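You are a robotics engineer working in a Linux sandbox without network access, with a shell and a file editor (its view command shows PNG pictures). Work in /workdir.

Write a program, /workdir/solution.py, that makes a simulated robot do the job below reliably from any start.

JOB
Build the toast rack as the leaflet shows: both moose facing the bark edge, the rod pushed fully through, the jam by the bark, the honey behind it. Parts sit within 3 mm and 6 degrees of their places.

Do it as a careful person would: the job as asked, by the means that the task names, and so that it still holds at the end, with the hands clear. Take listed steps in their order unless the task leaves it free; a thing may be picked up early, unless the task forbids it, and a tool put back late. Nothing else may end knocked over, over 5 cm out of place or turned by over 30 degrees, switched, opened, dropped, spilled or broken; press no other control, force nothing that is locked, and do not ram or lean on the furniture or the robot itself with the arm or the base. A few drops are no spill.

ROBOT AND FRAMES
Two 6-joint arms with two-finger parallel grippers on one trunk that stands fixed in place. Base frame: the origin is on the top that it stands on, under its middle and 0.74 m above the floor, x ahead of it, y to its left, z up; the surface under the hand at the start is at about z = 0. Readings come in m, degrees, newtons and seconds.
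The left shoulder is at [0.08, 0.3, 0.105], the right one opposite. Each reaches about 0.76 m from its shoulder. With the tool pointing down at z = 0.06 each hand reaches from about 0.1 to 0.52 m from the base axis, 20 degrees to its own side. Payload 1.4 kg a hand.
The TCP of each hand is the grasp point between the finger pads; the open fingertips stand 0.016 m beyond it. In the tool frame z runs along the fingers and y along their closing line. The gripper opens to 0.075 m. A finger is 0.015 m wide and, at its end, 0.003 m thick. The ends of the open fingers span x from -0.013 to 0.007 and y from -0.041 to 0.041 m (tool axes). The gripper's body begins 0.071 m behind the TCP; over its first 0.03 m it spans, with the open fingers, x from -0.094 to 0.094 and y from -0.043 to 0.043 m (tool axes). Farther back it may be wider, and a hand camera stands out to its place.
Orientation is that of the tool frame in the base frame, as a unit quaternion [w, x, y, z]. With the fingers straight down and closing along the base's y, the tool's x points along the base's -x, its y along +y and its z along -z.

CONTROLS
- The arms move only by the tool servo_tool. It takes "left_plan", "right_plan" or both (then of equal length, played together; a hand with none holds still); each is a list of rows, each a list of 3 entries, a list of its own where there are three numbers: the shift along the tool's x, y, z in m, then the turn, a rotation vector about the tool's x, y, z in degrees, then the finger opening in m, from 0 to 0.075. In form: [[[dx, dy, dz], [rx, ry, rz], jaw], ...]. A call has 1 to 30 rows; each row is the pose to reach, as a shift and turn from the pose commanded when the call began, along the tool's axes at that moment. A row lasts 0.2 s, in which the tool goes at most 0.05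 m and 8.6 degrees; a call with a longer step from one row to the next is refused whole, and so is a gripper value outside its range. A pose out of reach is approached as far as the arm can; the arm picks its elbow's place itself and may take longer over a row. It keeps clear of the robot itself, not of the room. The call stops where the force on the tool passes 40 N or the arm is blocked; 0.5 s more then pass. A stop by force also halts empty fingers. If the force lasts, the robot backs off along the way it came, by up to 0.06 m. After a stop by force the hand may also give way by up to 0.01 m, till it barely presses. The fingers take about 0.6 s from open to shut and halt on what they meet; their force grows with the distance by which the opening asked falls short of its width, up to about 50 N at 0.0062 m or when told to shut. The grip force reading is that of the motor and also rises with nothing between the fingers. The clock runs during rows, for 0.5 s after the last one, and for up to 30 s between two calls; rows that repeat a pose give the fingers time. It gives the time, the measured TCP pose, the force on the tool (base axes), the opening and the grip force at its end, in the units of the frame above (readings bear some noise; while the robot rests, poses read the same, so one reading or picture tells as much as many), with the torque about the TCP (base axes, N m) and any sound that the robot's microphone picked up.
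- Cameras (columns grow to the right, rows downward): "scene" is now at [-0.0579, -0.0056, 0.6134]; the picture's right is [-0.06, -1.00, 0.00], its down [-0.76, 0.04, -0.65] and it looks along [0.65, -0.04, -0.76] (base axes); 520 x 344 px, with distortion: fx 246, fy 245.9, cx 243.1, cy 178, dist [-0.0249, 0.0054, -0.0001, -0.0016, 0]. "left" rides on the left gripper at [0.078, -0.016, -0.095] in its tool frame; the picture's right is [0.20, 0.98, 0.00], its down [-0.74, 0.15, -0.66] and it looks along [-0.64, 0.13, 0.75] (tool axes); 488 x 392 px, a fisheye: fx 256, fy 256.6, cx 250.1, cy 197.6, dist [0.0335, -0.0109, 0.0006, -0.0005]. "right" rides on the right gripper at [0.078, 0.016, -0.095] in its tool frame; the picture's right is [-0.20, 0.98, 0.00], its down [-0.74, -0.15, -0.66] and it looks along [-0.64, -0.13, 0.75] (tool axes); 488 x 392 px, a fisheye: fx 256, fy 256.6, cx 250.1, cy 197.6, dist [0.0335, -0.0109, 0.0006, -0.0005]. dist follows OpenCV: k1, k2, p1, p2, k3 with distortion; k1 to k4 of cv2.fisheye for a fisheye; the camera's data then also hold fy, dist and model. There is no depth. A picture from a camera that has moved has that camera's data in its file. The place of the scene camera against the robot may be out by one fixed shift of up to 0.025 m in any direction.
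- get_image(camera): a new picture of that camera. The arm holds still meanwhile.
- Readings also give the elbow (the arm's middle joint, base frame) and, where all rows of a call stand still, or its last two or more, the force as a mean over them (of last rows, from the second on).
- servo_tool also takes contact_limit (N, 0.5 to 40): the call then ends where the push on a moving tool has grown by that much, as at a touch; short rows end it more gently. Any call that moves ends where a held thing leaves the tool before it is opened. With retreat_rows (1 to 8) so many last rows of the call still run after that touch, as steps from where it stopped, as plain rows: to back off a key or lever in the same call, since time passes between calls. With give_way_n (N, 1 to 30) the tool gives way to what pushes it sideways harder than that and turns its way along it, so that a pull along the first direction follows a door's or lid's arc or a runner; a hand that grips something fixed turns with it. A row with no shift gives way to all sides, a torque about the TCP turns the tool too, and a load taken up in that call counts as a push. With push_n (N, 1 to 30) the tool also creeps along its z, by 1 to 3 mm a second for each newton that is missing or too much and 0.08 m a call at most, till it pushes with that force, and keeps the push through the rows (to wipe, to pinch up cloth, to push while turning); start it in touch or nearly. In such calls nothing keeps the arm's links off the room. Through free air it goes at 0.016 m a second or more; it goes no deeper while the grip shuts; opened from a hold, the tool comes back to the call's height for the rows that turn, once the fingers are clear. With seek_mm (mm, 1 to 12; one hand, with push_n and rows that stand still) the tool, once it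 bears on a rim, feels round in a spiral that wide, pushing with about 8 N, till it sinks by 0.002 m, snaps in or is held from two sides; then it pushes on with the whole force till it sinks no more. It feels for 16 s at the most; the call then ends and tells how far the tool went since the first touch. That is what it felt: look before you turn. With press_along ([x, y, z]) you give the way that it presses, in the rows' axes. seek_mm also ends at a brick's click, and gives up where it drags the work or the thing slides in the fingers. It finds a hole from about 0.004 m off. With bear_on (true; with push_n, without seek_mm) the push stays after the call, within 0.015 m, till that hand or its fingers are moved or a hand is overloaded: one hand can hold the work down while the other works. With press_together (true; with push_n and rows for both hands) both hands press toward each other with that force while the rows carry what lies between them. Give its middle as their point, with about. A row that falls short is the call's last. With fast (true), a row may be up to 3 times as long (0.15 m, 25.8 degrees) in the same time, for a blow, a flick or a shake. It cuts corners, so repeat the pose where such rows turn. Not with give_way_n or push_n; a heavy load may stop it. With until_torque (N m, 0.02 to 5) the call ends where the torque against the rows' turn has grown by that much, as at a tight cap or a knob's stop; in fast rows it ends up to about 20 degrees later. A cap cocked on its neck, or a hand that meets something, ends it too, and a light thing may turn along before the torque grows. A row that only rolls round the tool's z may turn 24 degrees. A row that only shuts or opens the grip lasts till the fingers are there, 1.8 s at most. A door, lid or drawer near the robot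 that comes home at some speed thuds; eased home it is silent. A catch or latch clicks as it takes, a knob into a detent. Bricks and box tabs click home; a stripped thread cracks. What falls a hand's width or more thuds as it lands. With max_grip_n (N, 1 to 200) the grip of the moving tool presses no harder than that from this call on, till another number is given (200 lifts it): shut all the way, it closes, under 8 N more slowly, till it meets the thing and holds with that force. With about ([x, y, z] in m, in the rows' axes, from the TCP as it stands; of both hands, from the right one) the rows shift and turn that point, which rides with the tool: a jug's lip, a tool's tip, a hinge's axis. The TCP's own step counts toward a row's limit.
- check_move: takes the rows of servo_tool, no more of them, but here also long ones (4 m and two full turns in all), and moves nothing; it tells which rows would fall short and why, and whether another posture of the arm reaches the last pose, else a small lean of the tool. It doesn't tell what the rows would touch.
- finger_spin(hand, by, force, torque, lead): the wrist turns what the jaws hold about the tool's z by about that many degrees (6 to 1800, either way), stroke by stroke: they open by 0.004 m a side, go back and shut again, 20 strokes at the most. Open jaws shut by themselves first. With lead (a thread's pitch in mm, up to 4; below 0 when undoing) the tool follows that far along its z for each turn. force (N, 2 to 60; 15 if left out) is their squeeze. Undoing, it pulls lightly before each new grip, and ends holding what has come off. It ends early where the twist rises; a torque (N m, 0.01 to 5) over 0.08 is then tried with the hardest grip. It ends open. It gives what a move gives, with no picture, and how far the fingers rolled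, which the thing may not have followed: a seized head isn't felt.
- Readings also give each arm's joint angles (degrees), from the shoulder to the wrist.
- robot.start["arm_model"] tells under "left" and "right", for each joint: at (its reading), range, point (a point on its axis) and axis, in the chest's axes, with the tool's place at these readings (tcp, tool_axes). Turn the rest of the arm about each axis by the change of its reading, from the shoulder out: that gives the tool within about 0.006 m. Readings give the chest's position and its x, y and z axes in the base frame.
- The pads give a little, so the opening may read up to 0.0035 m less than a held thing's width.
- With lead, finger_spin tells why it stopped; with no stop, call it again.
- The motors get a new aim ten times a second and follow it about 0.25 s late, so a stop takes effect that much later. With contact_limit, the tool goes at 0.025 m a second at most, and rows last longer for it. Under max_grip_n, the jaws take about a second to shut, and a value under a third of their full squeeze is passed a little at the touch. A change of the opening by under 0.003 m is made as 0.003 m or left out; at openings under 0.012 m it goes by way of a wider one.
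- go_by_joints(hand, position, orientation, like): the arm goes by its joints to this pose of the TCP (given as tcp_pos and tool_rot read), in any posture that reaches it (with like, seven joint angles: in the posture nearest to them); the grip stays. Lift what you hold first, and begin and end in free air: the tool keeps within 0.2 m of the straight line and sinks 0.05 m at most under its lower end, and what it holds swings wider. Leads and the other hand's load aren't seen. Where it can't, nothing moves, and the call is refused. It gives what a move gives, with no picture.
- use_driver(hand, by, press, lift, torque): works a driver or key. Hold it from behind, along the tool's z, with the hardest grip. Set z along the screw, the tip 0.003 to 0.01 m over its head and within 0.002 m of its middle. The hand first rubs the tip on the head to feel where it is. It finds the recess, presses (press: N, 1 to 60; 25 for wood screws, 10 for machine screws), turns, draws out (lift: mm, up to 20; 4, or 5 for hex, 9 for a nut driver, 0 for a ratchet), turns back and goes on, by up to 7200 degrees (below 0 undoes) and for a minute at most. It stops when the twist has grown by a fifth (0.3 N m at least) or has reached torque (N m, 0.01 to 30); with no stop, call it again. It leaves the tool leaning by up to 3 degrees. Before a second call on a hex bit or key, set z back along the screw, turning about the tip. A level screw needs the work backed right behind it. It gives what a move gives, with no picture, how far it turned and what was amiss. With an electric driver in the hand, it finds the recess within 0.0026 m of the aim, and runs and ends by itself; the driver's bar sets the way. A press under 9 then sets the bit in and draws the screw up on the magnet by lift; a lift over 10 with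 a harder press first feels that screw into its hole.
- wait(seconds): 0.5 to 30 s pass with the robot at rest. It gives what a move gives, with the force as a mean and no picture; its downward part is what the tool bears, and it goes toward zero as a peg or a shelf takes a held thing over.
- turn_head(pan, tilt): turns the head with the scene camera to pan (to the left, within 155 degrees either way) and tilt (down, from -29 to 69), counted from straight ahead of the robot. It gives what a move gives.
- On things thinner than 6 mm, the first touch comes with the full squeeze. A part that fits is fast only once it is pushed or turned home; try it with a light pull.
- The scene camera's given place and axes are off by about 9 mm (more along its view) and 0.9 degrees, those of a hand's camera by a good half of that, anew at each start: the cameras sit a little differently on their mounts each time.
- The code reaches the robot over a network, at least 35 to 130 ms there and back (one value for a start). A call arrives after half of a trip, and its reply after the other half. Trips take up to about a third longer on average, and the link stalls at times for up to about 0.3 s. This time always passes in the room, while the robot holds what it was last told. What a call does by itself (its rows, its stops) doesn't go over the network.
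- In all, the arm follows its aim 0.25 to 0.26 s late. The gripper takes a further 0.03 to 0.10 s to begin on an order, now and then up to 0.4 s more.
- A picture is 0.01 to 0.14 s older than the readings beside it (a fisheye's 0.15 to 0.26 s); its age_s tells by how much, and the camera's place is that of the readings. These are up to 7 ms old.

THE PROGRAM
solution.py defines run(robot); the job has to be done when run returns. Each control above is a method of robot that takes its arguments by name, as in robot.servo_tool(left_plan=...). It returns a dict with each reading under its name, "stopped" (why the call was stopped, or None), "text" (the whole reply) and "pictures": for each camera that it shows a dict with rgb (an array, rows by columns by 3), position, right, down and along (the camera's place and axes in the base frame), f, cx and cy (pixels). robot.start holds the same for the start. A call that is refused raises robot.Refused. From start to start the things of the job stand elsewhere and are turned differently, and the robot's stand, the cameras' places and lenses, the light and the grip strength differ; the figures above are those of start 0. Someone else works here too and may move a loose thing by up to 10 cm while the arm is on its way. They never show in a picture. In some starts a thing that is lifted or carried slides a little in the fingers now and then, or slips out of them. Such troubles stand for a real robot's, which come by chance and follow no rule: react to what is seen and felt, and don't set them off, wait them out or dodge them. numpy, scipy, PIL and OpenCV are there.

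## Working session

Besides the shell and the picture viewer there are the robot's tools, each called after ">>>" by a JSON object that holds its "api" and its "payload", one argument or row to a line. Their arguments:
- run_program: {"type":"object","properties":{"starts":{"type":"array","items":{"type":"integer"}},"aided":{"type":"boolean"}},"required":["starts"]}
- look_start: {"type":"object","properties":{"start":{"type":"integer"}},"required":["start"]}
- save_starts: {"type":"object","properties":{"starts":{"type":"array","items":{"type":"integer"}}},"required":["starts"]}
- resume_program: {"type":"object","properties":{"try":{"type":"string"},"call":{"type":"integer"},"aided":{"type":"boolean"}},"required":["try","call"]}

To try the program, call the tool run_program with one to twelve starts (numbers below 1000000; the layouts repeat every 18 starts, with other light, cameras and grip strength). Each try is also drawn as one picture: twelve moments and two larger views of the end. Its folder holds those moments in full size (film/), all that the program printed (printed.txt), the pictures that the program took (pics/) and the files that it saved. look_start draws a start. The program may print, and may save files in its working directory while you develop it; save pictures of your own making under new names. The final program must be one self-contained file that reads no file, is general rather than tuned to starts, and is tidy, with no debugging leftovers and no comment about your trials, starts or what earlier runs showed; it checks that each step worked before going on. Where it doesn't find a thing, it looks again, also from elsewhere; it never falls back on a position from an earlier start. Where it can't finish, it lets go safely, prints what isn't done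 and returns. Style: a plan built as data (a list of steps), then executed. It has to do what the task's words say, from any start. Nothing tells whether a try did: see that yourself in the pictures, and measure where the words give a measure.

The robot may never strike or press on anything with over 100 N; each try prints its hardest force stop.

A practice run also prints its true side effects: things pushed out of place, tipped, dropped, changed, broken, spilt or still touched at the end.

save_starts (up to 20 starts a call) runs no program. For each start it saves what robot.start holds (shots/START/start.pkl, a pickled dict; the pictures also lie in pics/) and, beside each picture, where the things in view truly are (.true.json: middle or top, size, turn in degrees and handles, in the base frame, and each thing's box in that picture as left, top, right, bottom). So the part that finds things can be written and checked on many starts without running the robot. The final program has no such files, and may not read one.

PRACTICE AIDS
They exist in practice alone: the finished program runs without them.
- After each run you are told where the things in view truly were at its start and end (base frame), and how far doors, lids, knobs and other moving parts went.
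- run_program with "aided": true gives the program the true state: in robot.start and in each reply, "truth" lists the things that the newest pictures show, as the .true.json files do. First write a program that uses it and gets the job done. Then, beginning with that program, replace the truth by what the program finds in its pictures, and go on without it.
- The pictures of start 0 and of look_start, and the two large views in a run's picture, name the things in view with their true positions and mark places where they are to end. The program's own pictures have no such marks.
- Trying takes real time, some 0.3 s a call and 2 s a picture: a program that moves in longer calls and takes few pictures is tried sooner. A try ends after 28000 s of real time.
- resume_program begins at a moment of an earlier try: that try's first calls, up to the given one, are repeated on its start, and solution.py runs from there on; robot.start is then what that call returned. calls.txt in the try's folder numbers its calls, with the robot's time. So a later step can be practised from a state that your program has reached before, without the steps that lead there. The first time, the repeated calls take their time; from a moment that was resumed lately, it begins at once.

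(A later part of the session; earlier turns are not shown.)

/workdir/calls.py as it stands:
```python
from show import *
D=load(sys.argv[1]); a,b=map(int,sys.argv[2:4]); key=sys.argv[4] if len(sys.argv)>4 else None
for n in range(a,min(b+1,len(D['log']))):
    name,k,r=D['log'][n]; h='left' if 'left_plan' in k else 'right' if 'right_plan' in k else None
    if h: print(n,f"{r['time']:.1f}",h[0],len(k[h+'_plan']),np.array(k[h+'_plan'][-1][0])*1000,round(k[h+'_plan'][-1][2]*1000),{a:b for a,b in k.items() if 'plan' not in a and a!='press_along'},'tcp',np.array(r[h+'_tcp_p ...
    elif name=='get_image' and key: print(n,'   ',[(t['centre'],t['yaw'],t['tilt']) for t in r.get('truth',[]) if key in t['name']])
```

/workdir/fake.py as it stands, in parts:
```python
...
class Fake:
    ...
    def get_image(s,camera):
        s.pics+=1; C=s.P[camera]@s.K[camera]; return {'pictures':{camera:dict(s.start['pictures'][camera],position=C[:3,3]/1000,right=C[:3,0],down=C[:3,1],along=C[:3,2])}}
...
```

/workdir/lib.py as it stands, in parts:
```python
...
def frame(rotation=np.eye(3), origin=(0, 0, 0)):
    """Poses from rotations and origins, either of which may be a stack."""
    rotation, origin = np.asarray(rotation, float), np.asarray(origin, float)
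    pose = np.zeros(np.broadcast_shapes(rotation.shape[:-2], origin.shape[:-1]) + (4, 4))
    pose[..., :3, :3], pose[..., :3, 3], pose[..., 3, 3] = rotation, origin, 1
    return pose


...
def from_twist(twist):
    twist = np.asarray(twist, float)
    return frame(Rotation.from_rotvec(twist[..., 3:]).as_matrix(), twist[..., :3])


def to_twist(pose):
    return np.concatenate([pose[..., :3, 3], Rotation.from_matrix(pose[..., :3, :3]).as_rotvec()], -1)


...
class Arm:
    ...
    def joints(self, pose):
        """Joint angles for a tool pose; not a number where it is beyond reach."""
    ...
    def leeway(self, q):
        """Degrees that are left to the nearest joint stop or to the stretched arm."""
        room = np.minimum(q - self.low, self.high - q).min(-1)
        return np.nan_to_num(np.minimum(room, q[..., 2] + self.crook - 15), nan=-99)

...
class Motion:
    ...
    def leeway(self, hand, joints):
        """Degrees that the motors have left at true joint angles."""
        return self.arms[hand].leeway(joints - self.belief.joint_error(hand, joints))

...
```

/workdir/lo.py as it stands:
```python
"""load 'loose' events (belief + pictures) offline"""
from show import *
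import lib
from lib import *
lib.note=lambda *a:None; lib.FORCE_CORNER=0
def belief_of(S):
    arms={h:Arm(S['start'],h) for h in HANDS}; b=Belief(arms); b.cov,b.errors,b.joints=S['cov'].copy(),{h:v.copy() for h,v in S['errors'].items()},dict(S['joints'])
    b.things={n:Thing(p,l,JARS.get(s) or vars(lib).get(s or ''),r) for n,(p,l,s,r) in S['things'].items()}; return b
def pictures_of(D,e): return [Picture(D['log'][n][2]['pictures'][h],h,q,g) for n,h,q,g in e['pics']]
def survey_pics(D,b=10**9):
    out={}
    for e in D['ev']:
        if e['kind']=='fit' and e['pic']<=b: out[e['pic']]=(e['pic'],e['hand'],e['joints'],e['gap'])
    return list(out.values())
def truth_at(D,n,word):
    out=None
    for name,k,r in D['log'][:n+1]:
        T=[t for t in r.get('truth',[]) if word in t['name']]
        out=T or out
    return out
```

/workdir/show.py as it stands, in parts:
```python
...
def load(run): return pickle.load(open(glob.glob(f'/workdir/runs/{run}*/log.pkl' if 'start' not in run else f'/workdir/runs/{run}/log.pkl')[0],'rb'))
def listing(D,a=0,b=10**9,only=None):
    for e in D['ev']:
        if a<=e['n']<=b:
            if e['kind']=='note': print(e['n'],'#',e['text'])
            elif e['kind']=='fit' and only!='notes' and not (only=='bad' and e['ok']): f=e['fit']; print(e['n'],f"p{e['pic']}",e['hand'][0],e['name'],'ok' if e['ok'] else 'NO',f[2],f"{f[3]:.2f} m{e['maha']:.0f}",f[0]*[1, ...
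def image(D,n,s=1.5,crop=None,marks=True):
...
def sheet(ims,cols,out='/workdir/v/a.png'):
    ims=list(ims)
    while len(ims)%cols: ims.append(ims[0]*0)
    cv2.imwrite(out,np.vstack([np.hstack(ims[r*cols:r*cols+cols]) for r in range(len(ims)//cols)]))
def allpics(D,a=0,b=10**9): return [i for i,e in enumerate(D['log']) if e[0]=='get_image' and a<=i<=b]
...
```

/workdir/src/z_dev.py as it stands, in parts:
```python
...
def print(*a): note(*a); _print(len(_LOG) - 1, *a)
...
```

View /workdir/v/a.png

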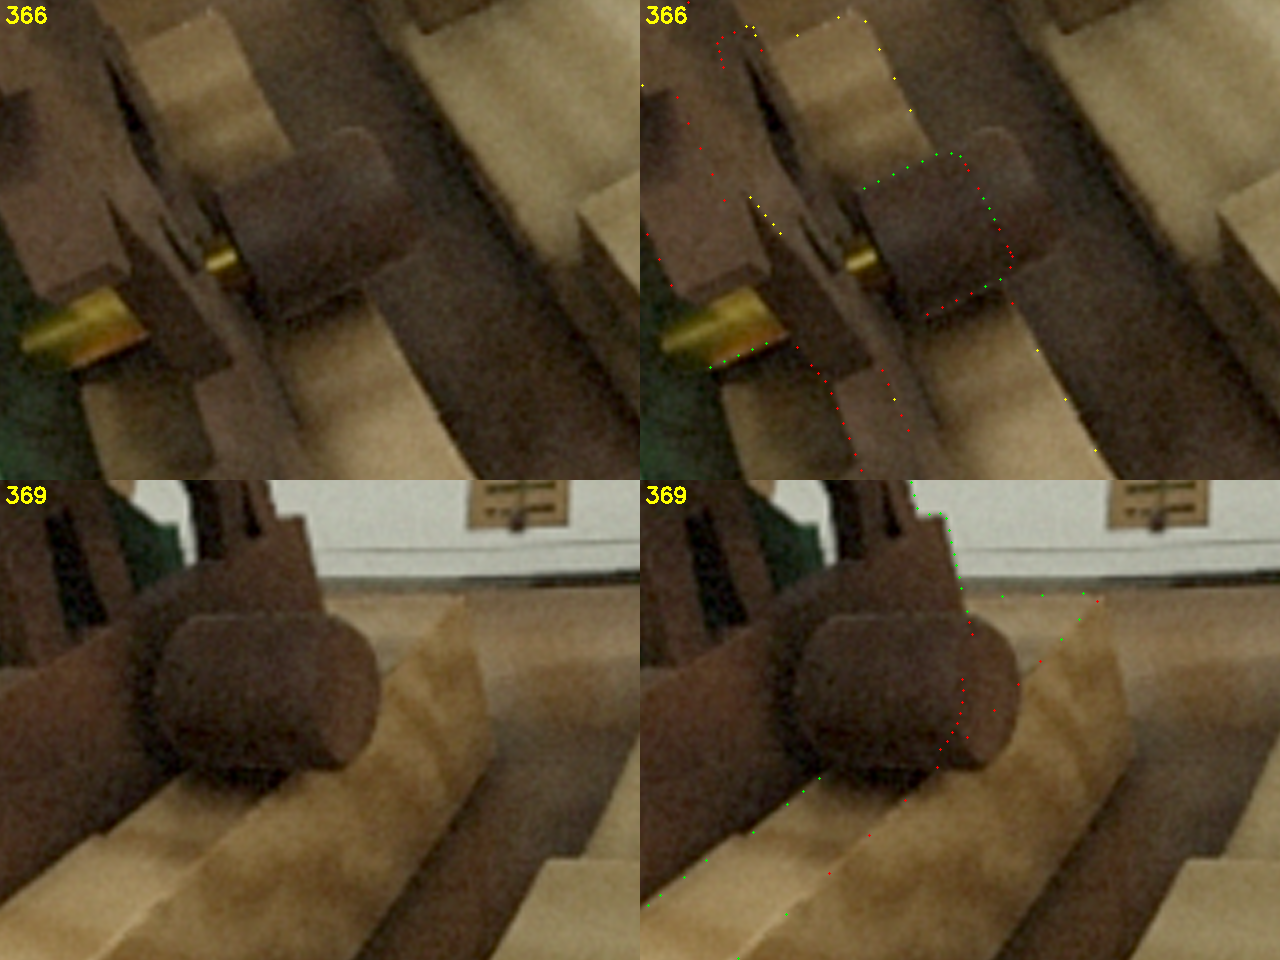

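```bash
cd /workdir; python - <<'EOF'
from lo import *
S=pickle.load(open('runs/021_start47/cp_trouble_284.pkl','rb'))
print(S['joints'],S['errors']['right'][-1],np.isnan(S['cov']).sum())
D=load('021_start47')
for n in (282,283): print(D['log'][n][0],{k:v for k,v in D['log'][n][2].items() if k.startswith('right') and ('angles' in k or 'rot' in k or 'tcp' in k)})
b=belief_of(S); a=b.arms['right']; q=np.array(D['log'][283][2]['right_joint angles']); print(q,a.low,a.high,a.crook)
listing(D,283,284)
EOF
```

```text
{'left': array([ 56.5,   nan,   nan,   nan,  83.2, -29. ]), 'right': array([  6.8, -26.6, 132.6,  37.5, 132.6,  12.5])} [ 0. -0.  0. -0. -0. -0.] 1692
servo_tool {'right_tcp_pos': [0.3111, -0.2229, 0.1428], 'right_tool_rot': [0.345, -0.158, 0.878, 0.292], 'right_joint angles': [-6.6, -26.5, 0.0, 132.6, 37.4, 47.4, -12.4]}
wait {'right_tcp_pos': [0.3111, -0.2229, 0.1427], 'right_tool_rot': [0.345, -0.158, 0.878, 0.292], 'right_joint angles': [-6.6, -26.5, 0.0, 132.6, 37.4, 47.4, -12.4]}
[ -6.6 -26.5   0.  132.6  37.4  47.4 -12.4] [-148.   -88.     2.   -85.5    3.  -118. ] [173.  118.  175.   85.5 177.  118. ] -13.754144249135166
284 p284 r first moose NO 0 0.00 mnan [0. 0. 0. 0. 0. 0.]
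284 # second opinion 0 [-0. -0.  0. -0. -0.  0.]
284 # Setback at 'set a moose into slot 7, facing the bark': the right hand found no clear way
```

```bash
cd /workdir; python - <<'EOF'
from lo import *
S=pickle.load(open('runs/021_start47/cp_trouble_284.pkl','rb'))
D=load('021_start47'); b=belief_of(S); a=b.arms['left']
for n in (261,263,266,275,278,279,280,281,282,283):
    r=D['log'][n][2]; p=frame(Rotation.from_quat(np.roll(r["left_tool_rot"],-1)).as_matrix(),np.array(r["left_tcp_pos"])*1000); print(n,r['left_joint angles'],a.joints(p),a.leeway(a.joints(p)))
listing(D,250,256,'notes')
EOF
```

```text
261 [-26.9, 4.3, 0.0, 105.6, 60.9, 108.3, 59.5] [-26.8   4.2 105.7  60.9 108.3  59.4] 24.602170575743983
263 [55.5, 46.4, 0.0, 42.3, 72.6, 80.7, -29.8] [ 55.5  46.4  42.2  72.5  80.6 -29.8] 12.966923693443363
266 [56.8, 55.7, 0.0, 26.7, 82.5, 82.7, -29.4] [ 56.8  55.9  26.2  82.7  82.7 -29.4] -2.5474816616553895
275 [56.6, 55.7, 0.0, 26.8, 82.6, 83.0, -28.9] [ 56.6  55.7  26.9  82.6  83.1 -28.9] -1.8796320958178683
278 [56.4, 52.5, 0.0, 36.1, 76.4, 82.9, -29.0] [ 56.4  52.4  36.3  76.3  82.8 -29. ] 7.520858123553097
279 [56.6, 52.6, 0.0, 35.6, 76.8, 82.9, -28.9] [ 56.6  52.8  35.2  77.1  82.8 -29. ] 6.415006096606028
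280 [56.5, 59.6, 0.0, 18.1, 87.5, 83.2, -29.0] [ 56.5  59.9  17.5  87.7  83.2 -29. ] -11.23890185023187
281 [56.5, 59.7, 0.0, 18.1, 87.5, 83.2, -29.0] [ 56.5  60.8  15.9  88.7  83.1 -29. ] -12.914664959888638
282 [56.5, 59.7, 0.0, 18.0, 87.5, 83.2, -29.0] [ 56.5   nan   nan   nan  83.2 -29. ] -99.0
283 [56.5, 59.7, 0.0, 17.9, 87.5, 83.2, -29.0] [ 56.5   nan   nan   nan  83.2 -29. ] -99.0
252 # placed tall fir ['tall fir'] [-0.3 -0.4 -0.2  0.1 -0.5  0.3]
252 # take first moose 1 left [ 0.  0. 49.] [-0.3  0.  -0.9] 6.0 fir board
256 # before ['first moose']
```

```bash
cd /workdir; python show.py 021_start48 notes 270 700 | cut -c1-130 | grep -vE "hover|before|shut|STOP| at \[" | sed 's/  */ /g' | head -90
```

```text
281 # way in ['block']
285 # second opinion 0 [ 0. 0. 0. 0. -0. 0.]
288 # second opinion 0 [ 0. 0. 0. 0. -0. 0.]
291 # second opinion 0 [ 0. 0. 0. 0. -0. 0.]
294 # second opinion 0 [ 0. 0. 0. 0. -0. 0.]
298 # way in ['block']
311 # down -3.42 [-0.2, 1.7, 0.5]
311 # height 17.42
316 # second opinion 0 [-0. 0. 0. 0. -0. -0.]
319 # second opinion 0 [-0. 0. 0. 0. -0. -0.]
323 # second opinion 0 [-0. 0. 0. 0. -0. -0.]
326 # second opinion 0 [-0. 0. 0. 0. -0. -0.]
330 # way in ['block']
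343 # down 1.02 [-1.0, 2.0, 0.2]
343 # height 18.85
357 # down 0.85 [0.2, -0.7, -0.2]
357 # height 16.27
362 # second opinion 0 [-0. 0. 0. 0. -0. -0.]
365 # second opinion 0 [-0. 0. 0. 0. -0. -0.]
370 # second opinion 0 [-0. 0. 0. 0. -0. -0.]
377 # second opinion 0 [-0. 0. 0. 0. -0. -0.]
381 # way in ['block']
391 # down 0.98 [-0.4, 1.4, -0.2]
391 # height 16.41
402 # down 0.02 [-1.6, 2.2, 0.3]
402 # height 17.33
410 # down 0.33 [-0.6, 3.1, 0.1]
410 # height 16.98
424 # down 0.87 [0.4, -0.2, 0.3]
424 # height 16.13
435 # down 0.31 [-2.0, 2.5, -0.8]
435 # height 16.8
436 # Setback at 'set a moose into slot 7, facing the bark': the second moose did not go in
442 # way in ['block']
446 # second opinion 0 [-0. 0. 0. 0. -0. -0.]
449 # second opinion 0 [-0. 0. 0. 0. -0. -0.]
452 # second opinion 0 [-0. 0. 0. 0. -0. -0.]
457 # second opinion 0 [-0. 0. 0. 0. -0. -0.]
461 # way in ['block']
474 # down 5.88 [-0.4, -0.8, 0.1]
475 # onward [-0.8 0.2 8.7 0.1 -0.2 -0.1] [-1.4, 1.3, -0.9]
475 # height 8.66
480 # second opinion 0 [-0. 0. 0. 0. -0. -0.]
483 # second opinion 0 [-0. 0. 0. 0. -0. -0.]
486 # second opinion 0 [-0. 0. 0. 0. -0. -0.]
497 # second opinion 0 [-0. 0. 0. 0. -0. -0.]
501 # way in ['block']
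505 # down 1.09 [-0.4, 2.0, 0.5]
505 # height 16.16
510 # down 0.43 [-0.4, 1.4, 0.2]
510 # height 16.7
516 # second opinion 0 [-0. 0. 0. 0. -0. -0.]
519 # second opinion 0 [-0. 0. 0. 0. -0. -0.]
522 # second opinion 0 [-0. 0. 0. 0. -0. -0.]
525 # second opinion 0 [-0. 0. 0. 0. -0. -0.]
528 # Setback at 'set a moose into slot 7, facing the bark': the right hand found no clear way
533 # Setback at 'set a moose into slot 7, facing the bark': the right hand found no clear way
538 # Setback at 'set a moose into slot 7, facing the bark': the right hand found no clear way
543 # Setback at 'set a moose into slot 7, facing the bark': the right hand found no clear way
548 # Setback at 'set a moose into slot 7, facing the bark': the right hand found no clear way
553 # Setback at 'set a moose into slot 7, facing the bark': the right hand found no clear way
558 # Setback at 'set a moose into slot 7, facing the bark': the right hand found no clear way
565 # way in ['block', 'second moose']
575 # down 5.87 [-0.5, 1.1, -0.6]
576 # onward [-0.5 0.8 8.1 -0.2 -0.2 -0. ] [-0.5, 1.6, -1.0]
576 # height 8.14
581 # second opinion 0 [ 0. -0. 0. 0. -0. 0.]
584 # second opinion 0 [ 0. 0. 0. 0. -0. 0.]
587 # second opinion 0 [ 0. 0. 0. 0. -0. 0.]
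590 # second opinion 0 [ 0. 0. 0. 0. -0. 0.]
594 # way in ['block']
598 # down 10.66 [0.3, -1.5, 0.1]
599 # upright [ 2.2 -0.9 6.1 -0.7 -0.9 -0.1] [1.0, 0.1, 12.7]
600 # onward [10.7 -2.2 1.2 -0.4 -2.3 0.2] [1.4, 1.4, 11.4]
600 # height 1.22
604 # placed second moose [] [ 0. -0. 0. 0. -0. -0.]
634 # loose second moose [339. -9.5 25. ] False
643 # loose second moose [291.2 -73.9 25. ] False
652 # loose second moose [256.1 -60.4 25. ] False
661 # loose second moose [ 123.2 -169.9 25. ] True [ 97. -52.5 41.5] [ 0.1 1. -0. ] [-1. 0.1 -0. ] None
661 # Setback at 'set a moose into slot 7, facing the bark': the second moose does not stand right
663 # take second moose 1 left [ 7.9 -0. -7.4] [-1. 0. 0.2] 6.0 None
674 # pass [389.9 87.1 150.4] right [-18. 0. 56.] [ 0.4 0. -0.9] block
691 # way in ['block', 'second moose']
698 # down 14.48 [-0.3, 0.2, 3.5]
698 # height -0.48
```

```bash
cd /workdir; python show.py 021_start48 list 262 298 | grep -E "moose|#" | cut -c1-130; python show.py 021_start48 pics 273 276 281 285 288 291
```

```text
262 p262 r first moose ok 86 0.95 m2 [-1.2  0.6 -0.8  0.   0.1  0.1]
262 p262 r second moose NO 0 0.00 m0 [0. 0. 0. 0. 0. 0.]
262 # hover 1 0 [-1.3  0.5  1.3  0.1 -0.4  0.1]
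263 # down 7.27 [-0.7, -0.3, 2.4]
264 # upright [-0.2 -0.1 -0.4  0.1  0.4  0.1] [-1.6, -0.3, 4.8]
264 # height -0.38
268 p268 r first moose ok 53 0.77 m2 [ 0.6 -0.4  0.5  0.1  0.1 -0.1]
268 p268 r second moose NO 0 0.00 m0 [0. 0. 0. 0. 0. 0.]
268 # placed tall fir ['tall fir'] [ 0.1 -0.1  0.2 -0.1  0.  -0.1]
268 # take second moose 1 left [-18.   0.  56.] [ 0.3  0.  -0.9] 6.0 block
273 p273 l second moose ok 79 0.75 m1 [ 0.2  0.6 -0.2  0.  -0.  -0.2]
273 # before ['second moose']
276 p276 l second moose ok 96 0.71 m2 [-0.8  0.5 -0.1 -0.   0.   0.1]
276 # at ['second moose'] [-2.2  0.1 -1.3  0.1  0.  -0. ]
277 # shut 5.3
281 p281 l second moose NO 6 0.10 m3 [-1.3 -0.2 -1.9  0.1  1.5  0.1]
281 p281 l first moose ok 93 0.91 m2 [-0.2  0.1 -0.  -0.  -0.1  0.1]
281 # way in ['block']
285 p285 r second moose NO 20 0.17 m12 [-7.   1.1 15.7  0.4 10.9 -0.4]
285 # second opinion 0 [ 0.  0.  0.  0. -0.  0.]
288 p288 r second moose NO 21 0.19 m5 [-9.5  0.6  8.4  0.4 -0.3 -0.4]
288 # second opinion 0 [ 0.  0.  0.  0. -0.  0.]
291 p291 r second moose NO 18 0.20 m26 [-14.8  -1.8 -35.1  -0.3  15.2  -0.3]
291 # second opinion 0 [ 0.  0.  0.  0. -0.  0.]
294 p294 r second moose NO 30 0.26 m15 [-21.5  -0.6 -24.8   0.1  24.7  -0.2]
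294 # second opinion 0 [ 0.  0.  0.  0. -0.  0.]
298 p298 l second moose NO 10 0.16 m2 [-2.5  0.2 -0.9  0.3  2.5 -0. ]
298 p298 l first moose ok 104 0.95 m1 [-0.1  0.1 -0.  -0.  -0.   0. ]
298 # way in ['block']
```

View /workdir/v/a.png

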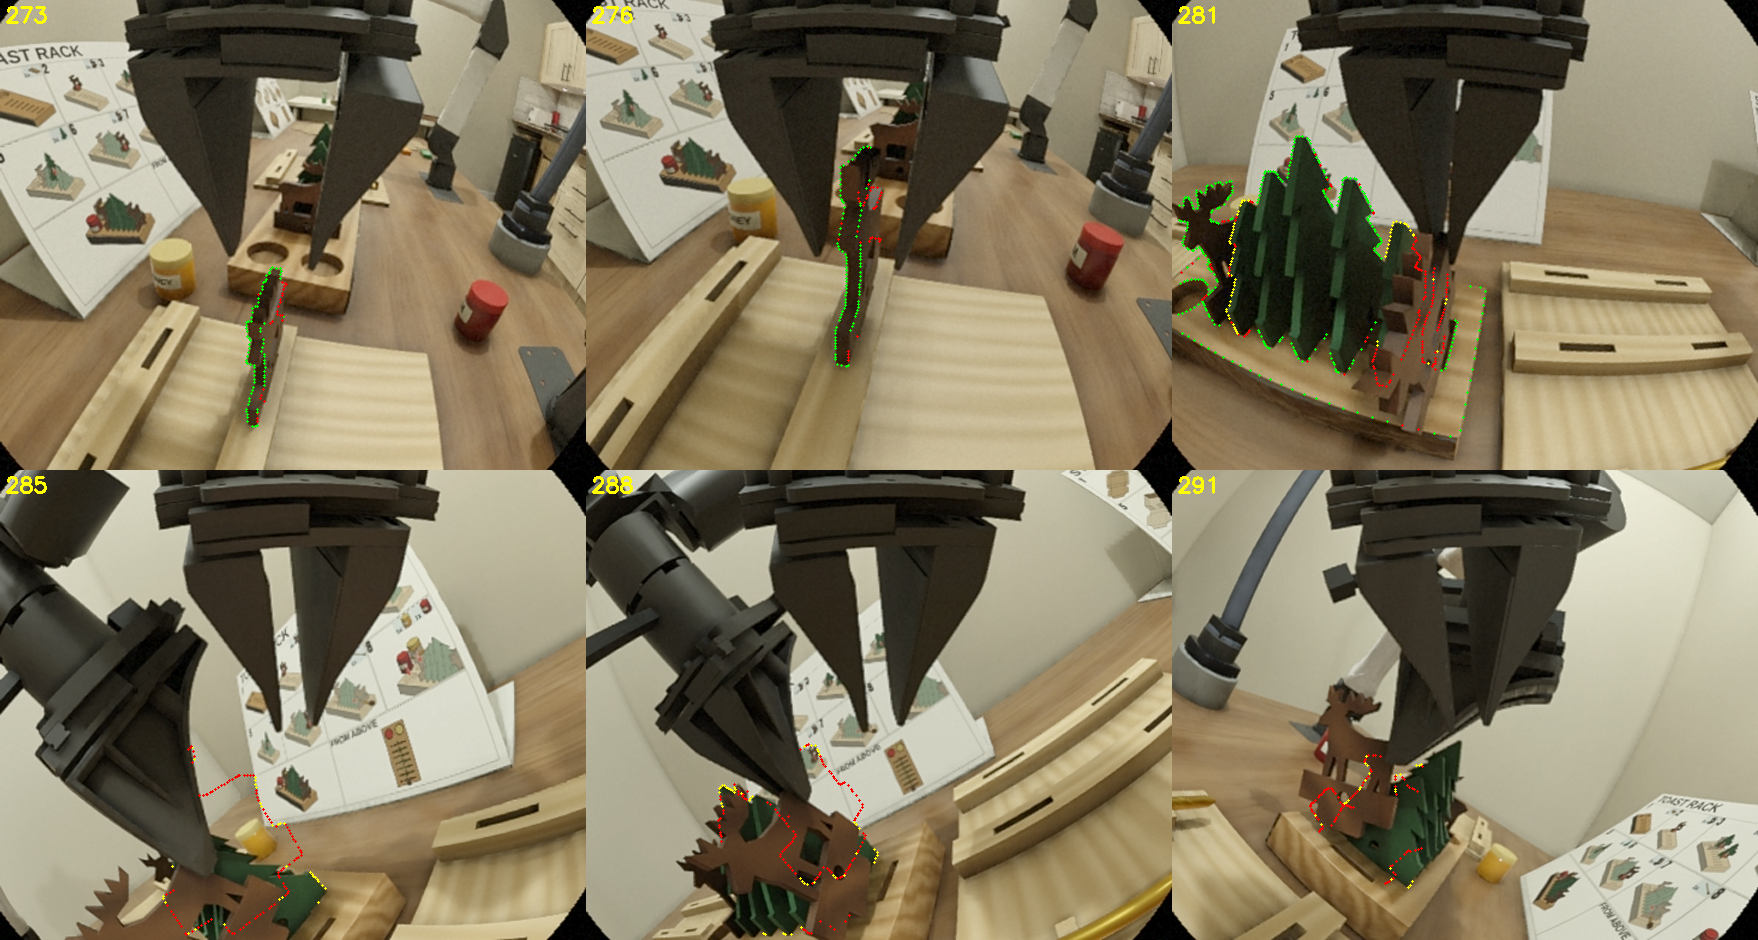

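```bash
cd /workdir; python calls.py 021_start48 274 281 | cut -c1-150; cat > replay2.py <<'EOF'
"""replay2.py RUN a b camera key... : like replay, but long moves are split in chunks of 4 rows"""
import sys; from show import *
from lib import from_twist,to_twist,inv
D=load(sys.argv[1]); a,b=map(int,sys.argv[2:4])
def plain(x): return [plain(v) for v in x] if isinstance(x,(list,tuple,np.ndarray)) else {k:plain(v) for k,v in x.items()} if isinstance(x,dict) else x.item() if isinstance(x,np.generic) else x
calls=[]
for i in range(a+1,b+1):
    name,k,r=D['log'][i]
    if name!='servo_tool': continue
    key=[p for p in k if 'plan' in p][0]; rows=k[key]; P=[from_twist(np.r_[x[0],np.radians(x[1])]) for x in rows]; last=np.eye(4)
    for f in range(0,len(rows),4):
        T=[to_twist(inv(last)@p) for p in P[f:f+4]]; last=P[f:f+4][-1]
        calls.append((i,name,plain({**k,key:[[t[:3],np.degrees(t[3:]),rows[f][2]] for t in T]}),key[:-5]))
open('solution.py','w').write(f'''CALLS={calls!r}
def run(robot):
    for i,name,k,h in CALLS:
        r=getattr(robot,name)(**k)
        T=robot.get_image(camera={sys.argv[4]!r})['truth']
        print(i,bool(r['stopped']),r[h+'_tcp_pos'],*[([round(c*1000) for c in t['centre']],t['yaw'],t['tilt']) for t in T if any(w in t['name'] for w in {sys.argv[5:]!r})])
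''')
EOF
python replay2.py 021_start48 276 280 left "moose end"
```

```text
274 466.8 l 16 [28.4  1.5 61.3] 32 {'contact_limit': 15} tcp [340.6 298.5  84.8] F [0.4, 1.2, -0.3] gap 0.0323 0.0  ["left joints allow a turn about t
277 469.2 l 2 [0 0 0] 0 {} tcp [339.9 298.6  83.7] F [0.7, 0.0, 0.5] gap 0.0053 54.7  ["left joints allow a turn about the tool's z of:[20.0, -220.0]"
278 471.2 l 7 [ -8.4   0.3 -20.2] 0 {} tcp [339.9 299.4 104.7] F [-0.3, -0.4, -0.3] gap 0.0053 54.5  ["left joints allow a turn about the tool's z of:
279 477.6 l 26 [-344.5  -40.   121. ] 0 {} tcp [308.1 -65.5 124.2] F [-1.9, 2.2, -0.6] gap 0.0047 54.5  ["left joints allow a turn about the tool's z 
```

>>> {"api": "resume_program", "payload": {
  "try": "021_start48",
  "call": 276,
  "aided": true
}}

```text
start 48: the program ran to its end; ended at 482 s after 20 calls; force stops 0; side effects: toast moose6 is still touched; picture: runs/022_start48/film.png
truly, at the start (base frame, m): slotted maple block middle [0.336, 0.046, 0.017], turned -94.0 degrees; moose end panel middle [0.34, 0.398, 0.065], turned -90.0 degrees; small fir divider middle [0.34, -0.164, 0.058], turned -90.0 degrees; medium fir divider middle [0.425, -0.164, 0.068], turned -90.0 degrees; tall fir divider middle [0.425, 0.282, 0.078], turned -90.0 degrees; medium fir divider middle [0.425, -0.28, 0.068], turned -90.0 degrees; small fir divider middle [0.34, -0.28, 0.058], turned -90.0 degrees; moose end panel middle [0.34, 0.282, 0.065], turned -90.0 degrees; brass tie rod middle [0.241, -0.222, 0.027], turned -90.0 degrees; mini jam jar middle [0.146, 0.177, 0.025], turned 58.0 degrees; mini honey jar middle [0.46, 0.187, 0.025], turned 160.0 degrees; moose parts board middle [0.335, 0.34, 0.013], turned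 -90.0 degrees; fir parts board middle [0.335, -0.222, 0.014], turned -90.0 degrees; leaflet middle [0.615, 0.052, 0.133], turned -92.0 degrees; cracker pack middle [0.28, -0.587, 0.011], turned -88.0 degrees; marshmallow pack middle [0.18, -0.603, 0.012], turned -94.0 degrees
truly, at the end (base frame, m): slotted maple block middle [0.336, 0.046, 0.017], turned -94.0 degrees; moose end panel middle [0.34, 0.088, 0.073], turned -5.0 degrees; small fir divider middle [0.33, -0.041, 0.066], turned 176.0 degrees; medium fir divider middle [0.332, -0.016, 0.076], turned 176.0 degrees; tall fir divider middle [0.334, 0.011, 0.086], turned 176.0 degrees; medium fir divider middle [0.336, 0.036, 0.076], turned 175.0 degrees; small fir divider middle [0.338, 0.063, 0.066], turned 175.0 degrees; moose end panel middle [0.327, -0.066, 0.104], turned -5.0 degrees; brass tie rod middle [0.241, -0.222, 0.027], turned -90.0 degrees; mini jam jar middle [0.146, 0.177, 0.025], turned 58.0 degrees; mini honey jar middle [0.46, 0.187, 0.025], turned 160.0 degrees; fir parts board middle [0.335, -0.222, 0.014], turned -90.0 degrees; cracker pack middle [0.28, -0.587, 0.011], turned -88.0 degrees; leaflet middle [0.615, 0.052, 0.133], turned -92.0 degrees; marshmallow pack middle [0.18, -0.603, 0.012], turned -94.0 degrees; milk chocolate middle [0.095, -0.605, 0.008], turned -87.0 degrees
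277 False [0.3399, 0.2988, 0.0835] ([340, 88, 73], -5.0, 0) ([340, 282, 65], -90.0, 1)
278 False [0.3403, 0.2994, 0.0954] ([340, 88, 73], -5.0, 0) ([340, 283, 76], -90.0, 1)
278 False [0.3405, 0.299, 0.1047] ([340, 88, 73], -5.0, 0) ([340, 283, 86], -90.0, 1)
279 False [0.385, 0.2775, 0.149] ([340, 88, 73], -5.0, 0) ([392, 264, 130], -72.0, 8)
279 False [0.4279, 0.2135, 0.2049] ([340, 88, 73], -5.0, 0) ([441, 201, 188], -54.0, 11)
279 False [0.4161, 0.106, 0.1925] ([340, 88, 73], -5.0, 0) ([428, 91, 175], -55.0, 7)
279 False [0.3975, 0.0061, 0.2164] ([340, 88, 73], -5.0, 0) ([411, -11, 199], -45.0, 15)
279 False [0.3624, -0.0613, 0.2134] ([340, 88, 73], -5.0, 0) ([378, -76, 195], -31.0, 18)
279 False [0.3188, -0.0662, 0.142] ([340, 88, 73], -5.0, 0) ([335, -71, 121], -10.0, 4)
279 False [0.3086, -0.0649, 0.1249] ([340, 88, 73], -5.0, 0) ([327, -66, 104], -5.0, 2)
```

```bash
cd /workdir; python show.py 021_start45 notes 108 400 | cut -c1-150 | grep -vE "hover|STOP" | sed 's/  */ /g' | head -70; python calls.py 021_start45 117 120 | cut -c1-200;  python show.py 021_start45 pics 123 129 135 141 145 174
```

```text
110 # placed second moose ['second moose'] [ 0.2 -0.6 0.2 -0.6 0. -0.5]
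110 # take first small fir 1 left [ 0. 0. 70.] [ 0.4 0. -0.9] 6.0 block
114 # before ['first small fir']
117 # at ['first small fir'] [-1.5 -0.5 0.6 -0.2 0.1 0.2]
118 # shut 5.3
120 # Setback at 'set a small fir into slot 2': the first small fir slipped out of the left hand
138 # loose first small fir [355.6 258.2 25. ] True [355. 221.8 72. ] [-0.1 -0.8 0.6] [0.1 0.6 0.8] None
138 # take first small fir 1 left [ 0. 0. 70.] [-0.4 0. -0.9] 6.0 block
142 # before ['first small fir']
145 # at ['first small fir'] [-0.6 -0.7 -1.3 -0. -0.2 0.1]
146 # shut 12.0
147 # Setback at 'set a small fir into slot 2': the fingers missed the first small fir
156 # take first small fir 1 left [ 0. 0. 70.] [-0.1 0. -1. ] 6.0 block
159 # before []
169 # before []
172 # at [] [ 0.2 1.8 -1.6 0.1 -0.1 -0.2]
175 # at [] [ 0.4 0.1 0.5 0.1 0.1 -0.2]
176 # shut 14.9
177 # Setback at 'set a small fir into slot 2': the fingers missed the first small fir
183 # take first small fir 1 left [ 0. 0. 70.] [-0.1 0. -1. ] 6.0 block
186 # before []
211 # loose first small fir [344.5 207.8 25. ] True [359. 217.5 69.8] [-0.1 -0.8 0.6] [0.1 0.6 0.8] None
211 # Setback at 'set a small fir into slot 2': the first small fir was not where it had been
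213 # take first small fir 1 left [ 0. 0. 70.] [-0.1 0. -1. ] 6.0 block
217 # before ['first small fir']
220 # at [] [-0.1 1.2 -0.6 0.1 0.3 -0.3]
230 # before ['first small fir']
233 # at ['first small fir'] [ 1.3 2.2 0.1 -0.1 0.2 -0.1]
236 # at ['first small fir'] [-0.7 1.1 -0.7 0.3 -0.1 0.1]
237 # shut 15.4
238 # Setback at 'set a small fir into slot 2': the fingers missed the first small fir
244 # take first small fir 1 left [ 0. 0. 70.] [-0.9 0. -0.5] 6.0 moose board
247 # before ['first small fir']
250 # at ['first small fir'] [-1.3 -0.4 -0.7 -0.6 -0. -0.3]
251 # shut 10.6
252 # Setback at 'set a small fir into slot 2': the fingers missed the first small fir
261 # take first small fir 1 left [ 0. 0. 70.] [-0.9 0. -0.5] 6.0 moose board
264 # before []
290 # loose first small fir [371.1 241.8 25. ] True [358.9 213.9 69.6] [ 0.1 0.8 -0.6] [0.1 0.6 0.8] None
290 # Setback at 'set a small fir into slot 2': the first small fir was not where it had been
292 # take first small fir 1 right [ -0. -10.5 44.1] [ 0. 1. -0.2] 56.2 None
297 # before ['first small fir']
300 # at ['first small fir'] [-3.5 -0.2 -0.3 -0. -0.6 -0.4]
303 # at ['first small fir'] [ 0.6 0.5 1.8 -0.1 0.1 -0. ]
304 # shut 54.7
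305 # pass [ 376.2 -235.6 157.1] left [ -5.1 0. -12.1] [0.6 0. 0.8] None
311 # before ['first small fir']
314 # at [] [ 0.4 1.2 -1.8 0.4 -0. -0.3]
315 # shut 5.3
318 # pass [ 377.9 -167.6 156.2] right [ 0. 0. 46.] [ 0.5 0. -0.9] fir board
325 # before ['first small fir']
328 # at ['first small fir'] [-1.7 0.5 -0.1 -0.7 3.1 0.5]
331 # at ['first small fir'] [ 0.1 0.4 -0.3 -0.2 0.7 -0.1]
332 # shut 5.3
338 # way in ['first small fir']
345 # way in ['first small fir']
352 # down 12.54 [-0.2, 0.3, 0.4]
352 # height 1.46
356 # placed first small fir ['first small fir'] [-0.1 -0. 0.2 0.1 0.1 -0.1]
356 # take first small fir 0.57 left [ 0. 0. 70.] [-0.4 0. -0.9] 6.0 block
361 # before ['first small fir']
364 # at ['first small fir'] [-0.6 -0.2 -0.3 0.1 0.3 0.2]
365 # shut 5.3
369 # way in ['first small fir']
393 # Setback at 'set a small fir into slot 2': the block was not where it had been
399 # way in ['block', 'first small fir']
118 192.6 l 2 [0 0 0] 0 {} tcp [357.7 -23.5  99.1] F [-0.6, -0.6, 0.3] gap 0.0053 53.1  ["left joints allow a turn about the tool's z of:[70.0, -170.0]"]
119 194.6 l 7 [ -9.1   0.1 -19.9] 0 {} tcp [357.2 -23.6 120.3] F [-0.8, 1.3, -1.0] gap 0.0053 52.9  ["left joints allow a turn about the tool's z of:[70.0, -170.0]"]
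120 198.7 l 16 [ 208.9  -26.5 -122.6] 0 {} tcp [346.9 217.9 143. ] F [1.1, -0.2, -0.1] gap 0.0 40.5 stopped in row 16 (left hand): the held thing left the tool; the commanded pose is now the ["left joTraceback (most recent call last):
  File "/workdir/show.py", line 31, in <module>
    elif m=='pics': c=min(len(a),2 if len(a)<=4 else 3); sheet([image(D,n,{1:2.5,2:1.7,3:1.2}[c]) for n in a],c)
                                                                ~~~~~^^^^^^^^^^^^^^^^^^^^^^^^^^^^
  File "/workdir/show.py", line 11, in image
    p=list(D['log'][n][2]['pictures'].values())[0]; im=(255*(p['rgb'][:,:,::-1]/255.)**0.7).astype(np.uint8); im=cv2.resize(im,None,fx=s,fy=s,interpolation=cv2.INTER_CUBIC)
      ~~~~~~~~~~~~~~~~~~~~~~~~~~~~~~~~~~~~~~~~~^^^
IndexError: list index out of range
```

```bash
cd /workdir; python - <<'EOF'
from show import *
D=load('021_start45'); ids=allpics(D,128,160); print(ids); ids=[ids[k] for k in (0,1,2,3,4)]+[150 if 150 in ids else ids[5]]
ims=[]
for n in ids:
    e=[e for e in D['ev'] if e['kind']=='fit' and e['pic']==n and e['name']=='first small fir' and 'px' in e]
    c=np.array([488,392])-np.median(e[-1]['px'],0) if e else np.array([244,196]); c=np.clip(c,(110,85),(378,307))
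    ims+=[cv2.resize(image(D,n,2.5,(c[0]-110,c[1]-85,c[0]+110,c[1]+85),n>141),(550,425))]
sheet(ims,3)
EOF
```

```text
[129, 132, 135, 138, 142, 145, 153, 156, 159]
```

View /workdir/v/a.png

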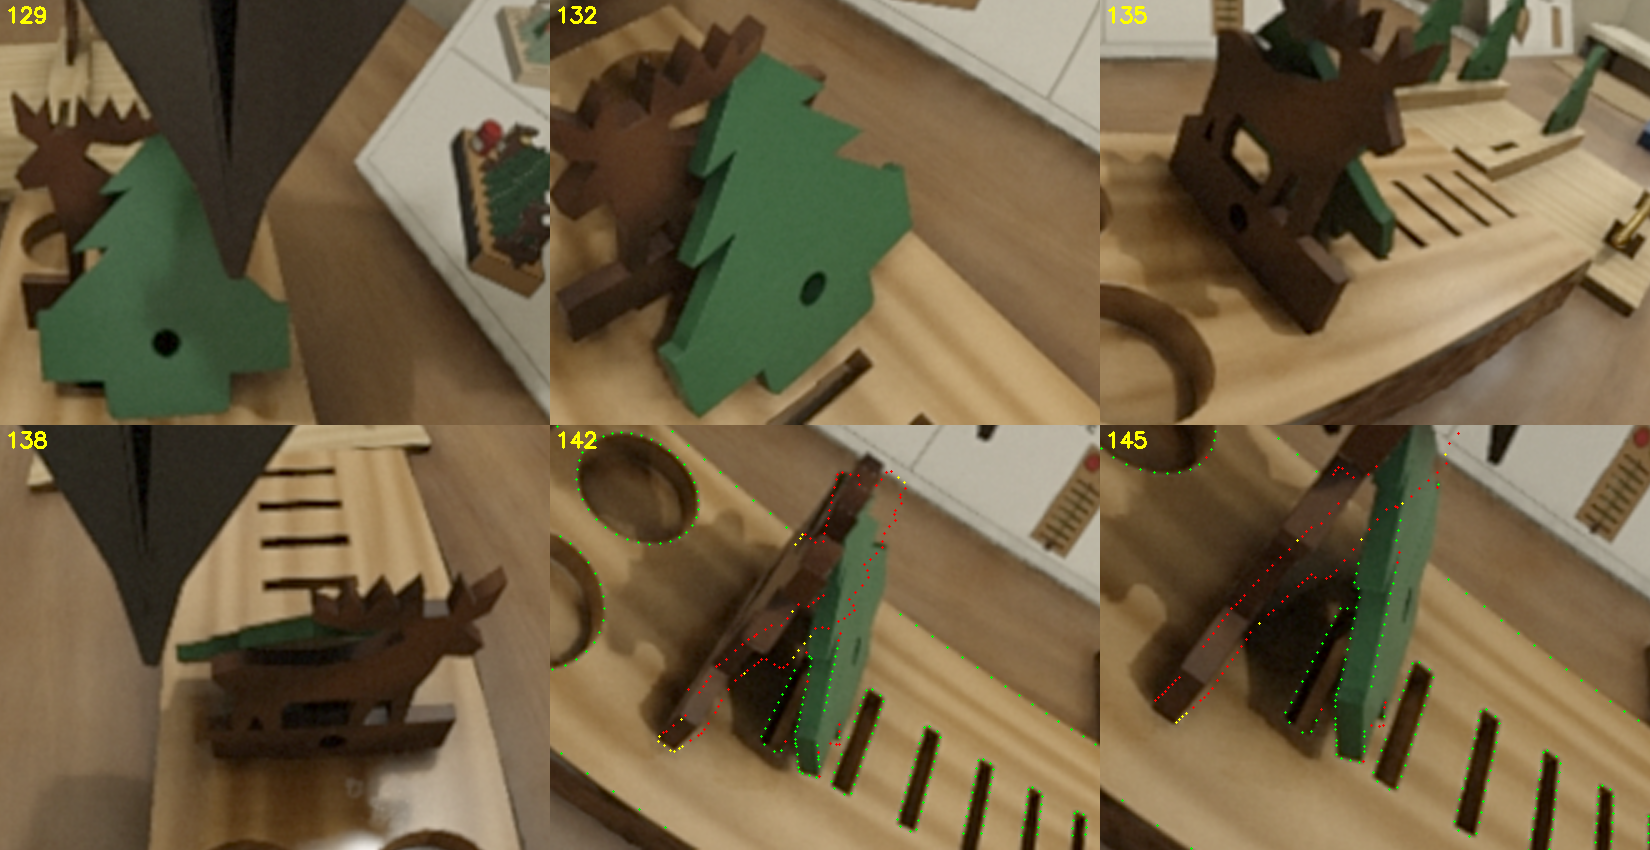

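```bash
cd /workdir; python show.py 021_start45 notes 393 545 | cut -c1-150 | grep -vE "STOP|height" | sed 's/  */ /g' | awk '/hover/{h=$0;next} {if(h)print h; h=""; print}' | head -44; python - <<'EOF'
from show import *
D=load('021_start45'); ids=allpics(D,365,430); print(ids); sheet([image(D,n,1.0) for n in [369,372,381,399,ids[-5],ids[-3]] if n in ids],3)
for e in D['ev']:
    if e['kind']=='fit' and e['name']=='block' and 330<e['n']<420 and e['ok']: P=e['poses']['block']; print(e['n'],e['hand'],P[:3,3],round(np.degrees(np.arctan2(P[1,0],P[0,0])),1),round(e['fit'][3],2),end=' | ')
EOF
```

```text
393 # Setback at 'set a small fir into slot 2': the block was not where it had been
399 # way in ['block', 'first small fir']
411 # hover 0 0 [-0.9 4.2 0.6 1. 0.1 0. ]
412 # down -1.67 [-0.3, -0.6, 0.1]
418 # second opinion 1 [-2.2 -0.9 -1.6 -0.6 0.1 -0.2]
421 # second opinion 2 [-0.6 -0.1 0.8 0. -0.5 0.4]
425 # way in ['block', 'first small fir']
437 # hover 1 0 [-0.1 3. 0.4 0.6 -0. 0.1]
438 # down 2.89 [-1.2, -0.2, -0.3]
439 # upright [-7.7 6.2 12.8 1.3 6.5 -0.1] [-0.3, -1.3, 2.4]
452 # hover -1 0 [-0.3 3.2 -0.6 0.5 -0.1 -0.1]
453 # down 2.76 [-0.9, 1.1, -0.7]
454 # upright [ 6. 6.4 14.6 1.3 -11.3 -0.4] [1.3, -1.4, 3.3]
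459 # second opinion 1 [ 3.5 -0.6 -0.1 -0.5 -2.4 -0.1]
462 # second opinion 2 [ 0.3 -0.6 2.4 -0. -0.1 0.2]
466 # way in ['block', 'first small fir']
478 # hover 1 0 [-1.2 2.9 0.6 0.6 0.3 0.1]
479 # down 2.02 [-1.4, -0.7, -0.7]
492 # hover -1 0.9 [ 0.2 2.2 -0.2 0.2 -0.1 -0. ]
493 # down 2.5 [-0.4, 1.1, -0.1]
494 # upright [ 5.9 6.3 15.2 1.4 -11.3 0. ] [0.0, -0.2, 0.8]
507 # hover 1 -0.9 [ 0.2 3.9 -0.1 0.8 0. 0.2]
508 # down 2.66 [-0.8, 0.0, 0.2]
509 # upright [-8.7 6.4 13.6 1.6 6.4 -0. ] [1.5, -0.4, 3.2]
522 # hover -1 1.8 [ 0.1 1.5 0.3 0.2 -0.1 0.1]
523 # down 3.03 [-0.7, -0.9, 0.1]
524 # upright [ 7.5 5.6 15. 0.7 -11.4 -0.1] [1.9, -0.4, 3.1]
537 # hover 1 -1.8 [ 0.7 4.3 0.1 0.9 -0. -0. ]
538 # down 3.01 [-0.6, -0.2, 0.5]
539 # upright [-9.5 7.4 12.6 1.9 5.5 0. ] [0.7, -0.2, 1.8]
540 # Setback at 'set a small fir into slot 2': the first small fir did not go in
[369, 372, 375, 378, 381, 384, 387, 390, 393, 399, 402, 405, 408, 411, 418, 421, 425, 428]
381 right [344.2 222.   34. ] -12.7 0.86 | 384 right [344.5 221.9  34. ] -12.6 0.68 | 387 right [344.2 222.   34.1] -12.6 0.82 | 390 right [344.5 221.6  34.1] -12.6 0.76 | 393 right [344.2 221.9  34.1] -12.5 0.76 | 399 left [343.2 223.   34.1] -12.4 0.66 | 402 left [343.3 223.   34.1] -12.4 0.68 | 405 left [343.4 223.1  34.1] -12.4 0.67 | 408 left [343.4 223.2  34.1] -12.4 0.65 | 411 left [343.4 223.4  34.1] -12.4 0.66 | 
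```

View /workdir/v/a.png

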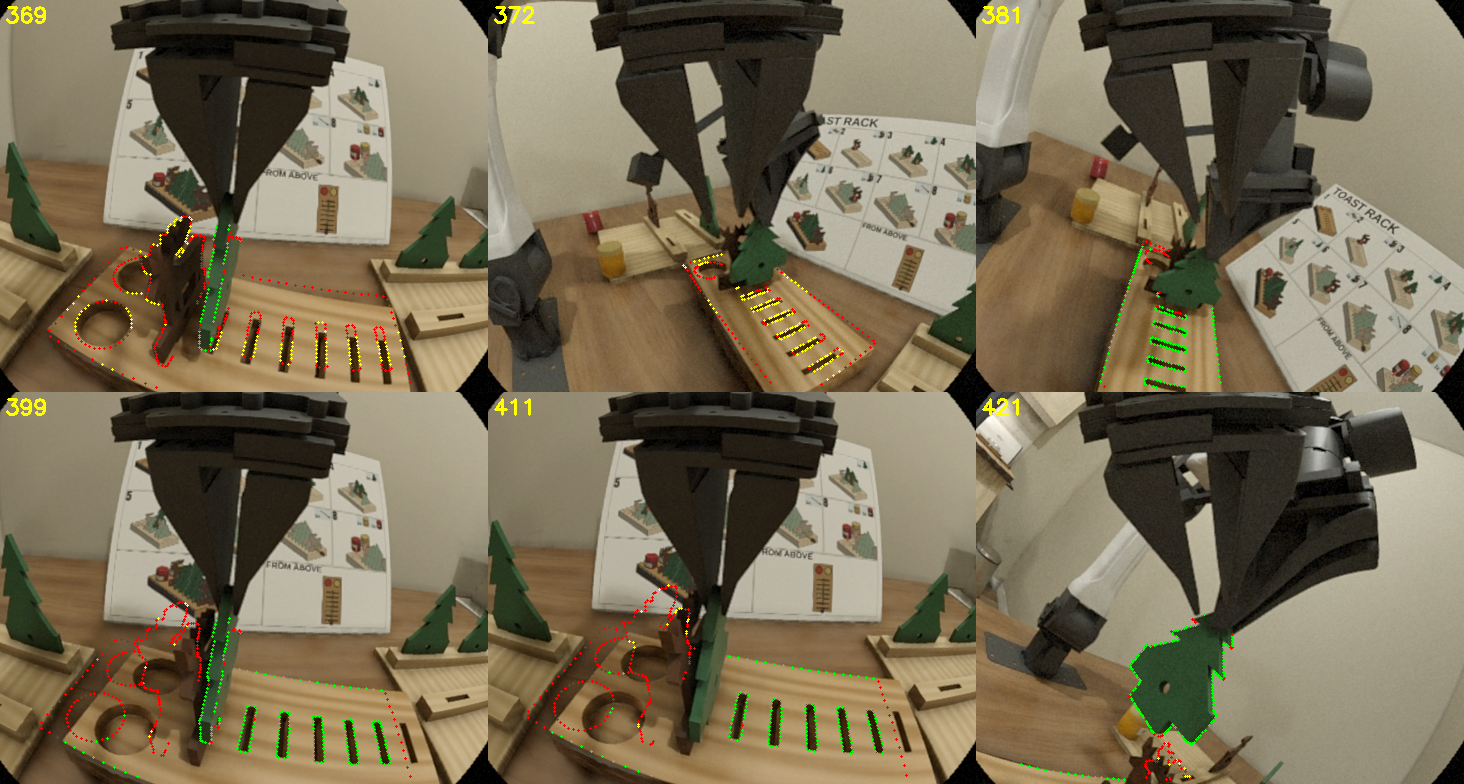

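```bash
cd /workdir; F='hover|before|shut|STOP| at \[|height|way in|second opinion 0'; for r in "46 60 235" "46 520 560" "55 60 340" "49 365 440"; do set -- $r; echo == $r; python show.py 021_start$1 notes $2 $3 | cut -c1-140 | grep -vE "$F" | sed 's/  */ /g' | head -32; done
```

```text
== 46 60 235
70 # loose jam [153.4 270.9 25. ] False
91 # loose jam [184.6 261.3 25. ] True [159.9 263.5 25.9] [ 0. 1. -0.] [0. 0. 1.] None
100 # loose honey [280.1 410.2 25. ] False
109 # loose honey [272.9 120.1 25. ] False
118 # loose honey [312. 128.2 25. ] False
128 # loose honey [ 254.8 -302. 25. ] False
156 # loose honey [351.6 145.2 25. ] False
214 # loose honey [ 94.8 -611.4 25. ] False
220 # Setback at 'find the parts': the honey was not found
232 # loose honey [ 98. -651. 25.] False
== 46 520 560
524 # pushed ['rod'] [-0.3 0.2 -1. -0.1 -0.2 0. ]
527 # pushed ['rod', 'block', 'rod'] [ 0.3 1.5 -1.3 0.1 -0.2 0. ]
527 # take jam 0.8 left [ 0. 0. 20.] [ 0. -0. -1.] 42.6 block
543 # Setback at 'set the jam into the well by the bark': the fingers missed the jam
549 # take jam 0.8 left [ 0. 0. 20.] [ 0. 0. -1.] 42.6 block
== 55 60 340
76 # loose jam [214. 447. 25.] True [203. 423.3 33.7] [-0. 1. 0.] [-0. -0. 1.] None
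85 # loose honey [408.9 418.7 25. ] False
94 # loose honey [271.2 182.5 25. ] False
103 # loose honey [310.7 245.7 25. ] False
113 # loose honey [162.7 -56.6 25. ] False
129 # loose honey [260.2 307.7 25. ] False
138 # loose honey [317.7 304.7 25. ] False
160 # loose honey [ 155.2 -151.2 25. ] False
216 # Setback at 'find the parts': the honey was not found
228 # loose honey [405.5 417.1 25. ] False
238 # loose honey [ 168.1 -144.7 25. ] False
312 # Setback at 'find the parts': the honey was not found
324 # loose honey [403.8 410.5 25. ] False
334 # loose honey [ 156.3 -149.4 25. ] False
== 49 365 440
368 # push 2.79 [ 0.9 -2.3 3.2]
373 # pushed ['block', 'rod'] [-0.5 0.3 -0.6 0.1 0.1 0. ]
376 # pushed ['block', 'rod', 'rod'] [ 0.4 1.5 0.2 -0.1 -0.1 0. ]
376 # take jam 0.8 left [ 0. 0. 20.] [ 0. 0. -1.] 42.6 block
387 # Setback at 'set the jam into the well by the bark': the jam slipped out of the left hand
405 # loose jam [268.6 156.6 25. ] True [265.1 153.7 24. ] [0. 1. 0.] [ 0. -0. 1.] None
405 # take jam 0.8 left [ 0. 0. 20.] [ 0. -0. -1.] 42.6 block
414 # Setback at 'set the jam into the well by the bark': the jam slipped out of the left hand
432 # loose jam [255.8 156.1 25. ] True [246.8 150.3 25.3] [-0. 1. -0.] [0. 0. 1.] None
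432 # take jam 0.8 left [ 0. 0. 20.] [ 0. -0. -1.] 42.6 block
```

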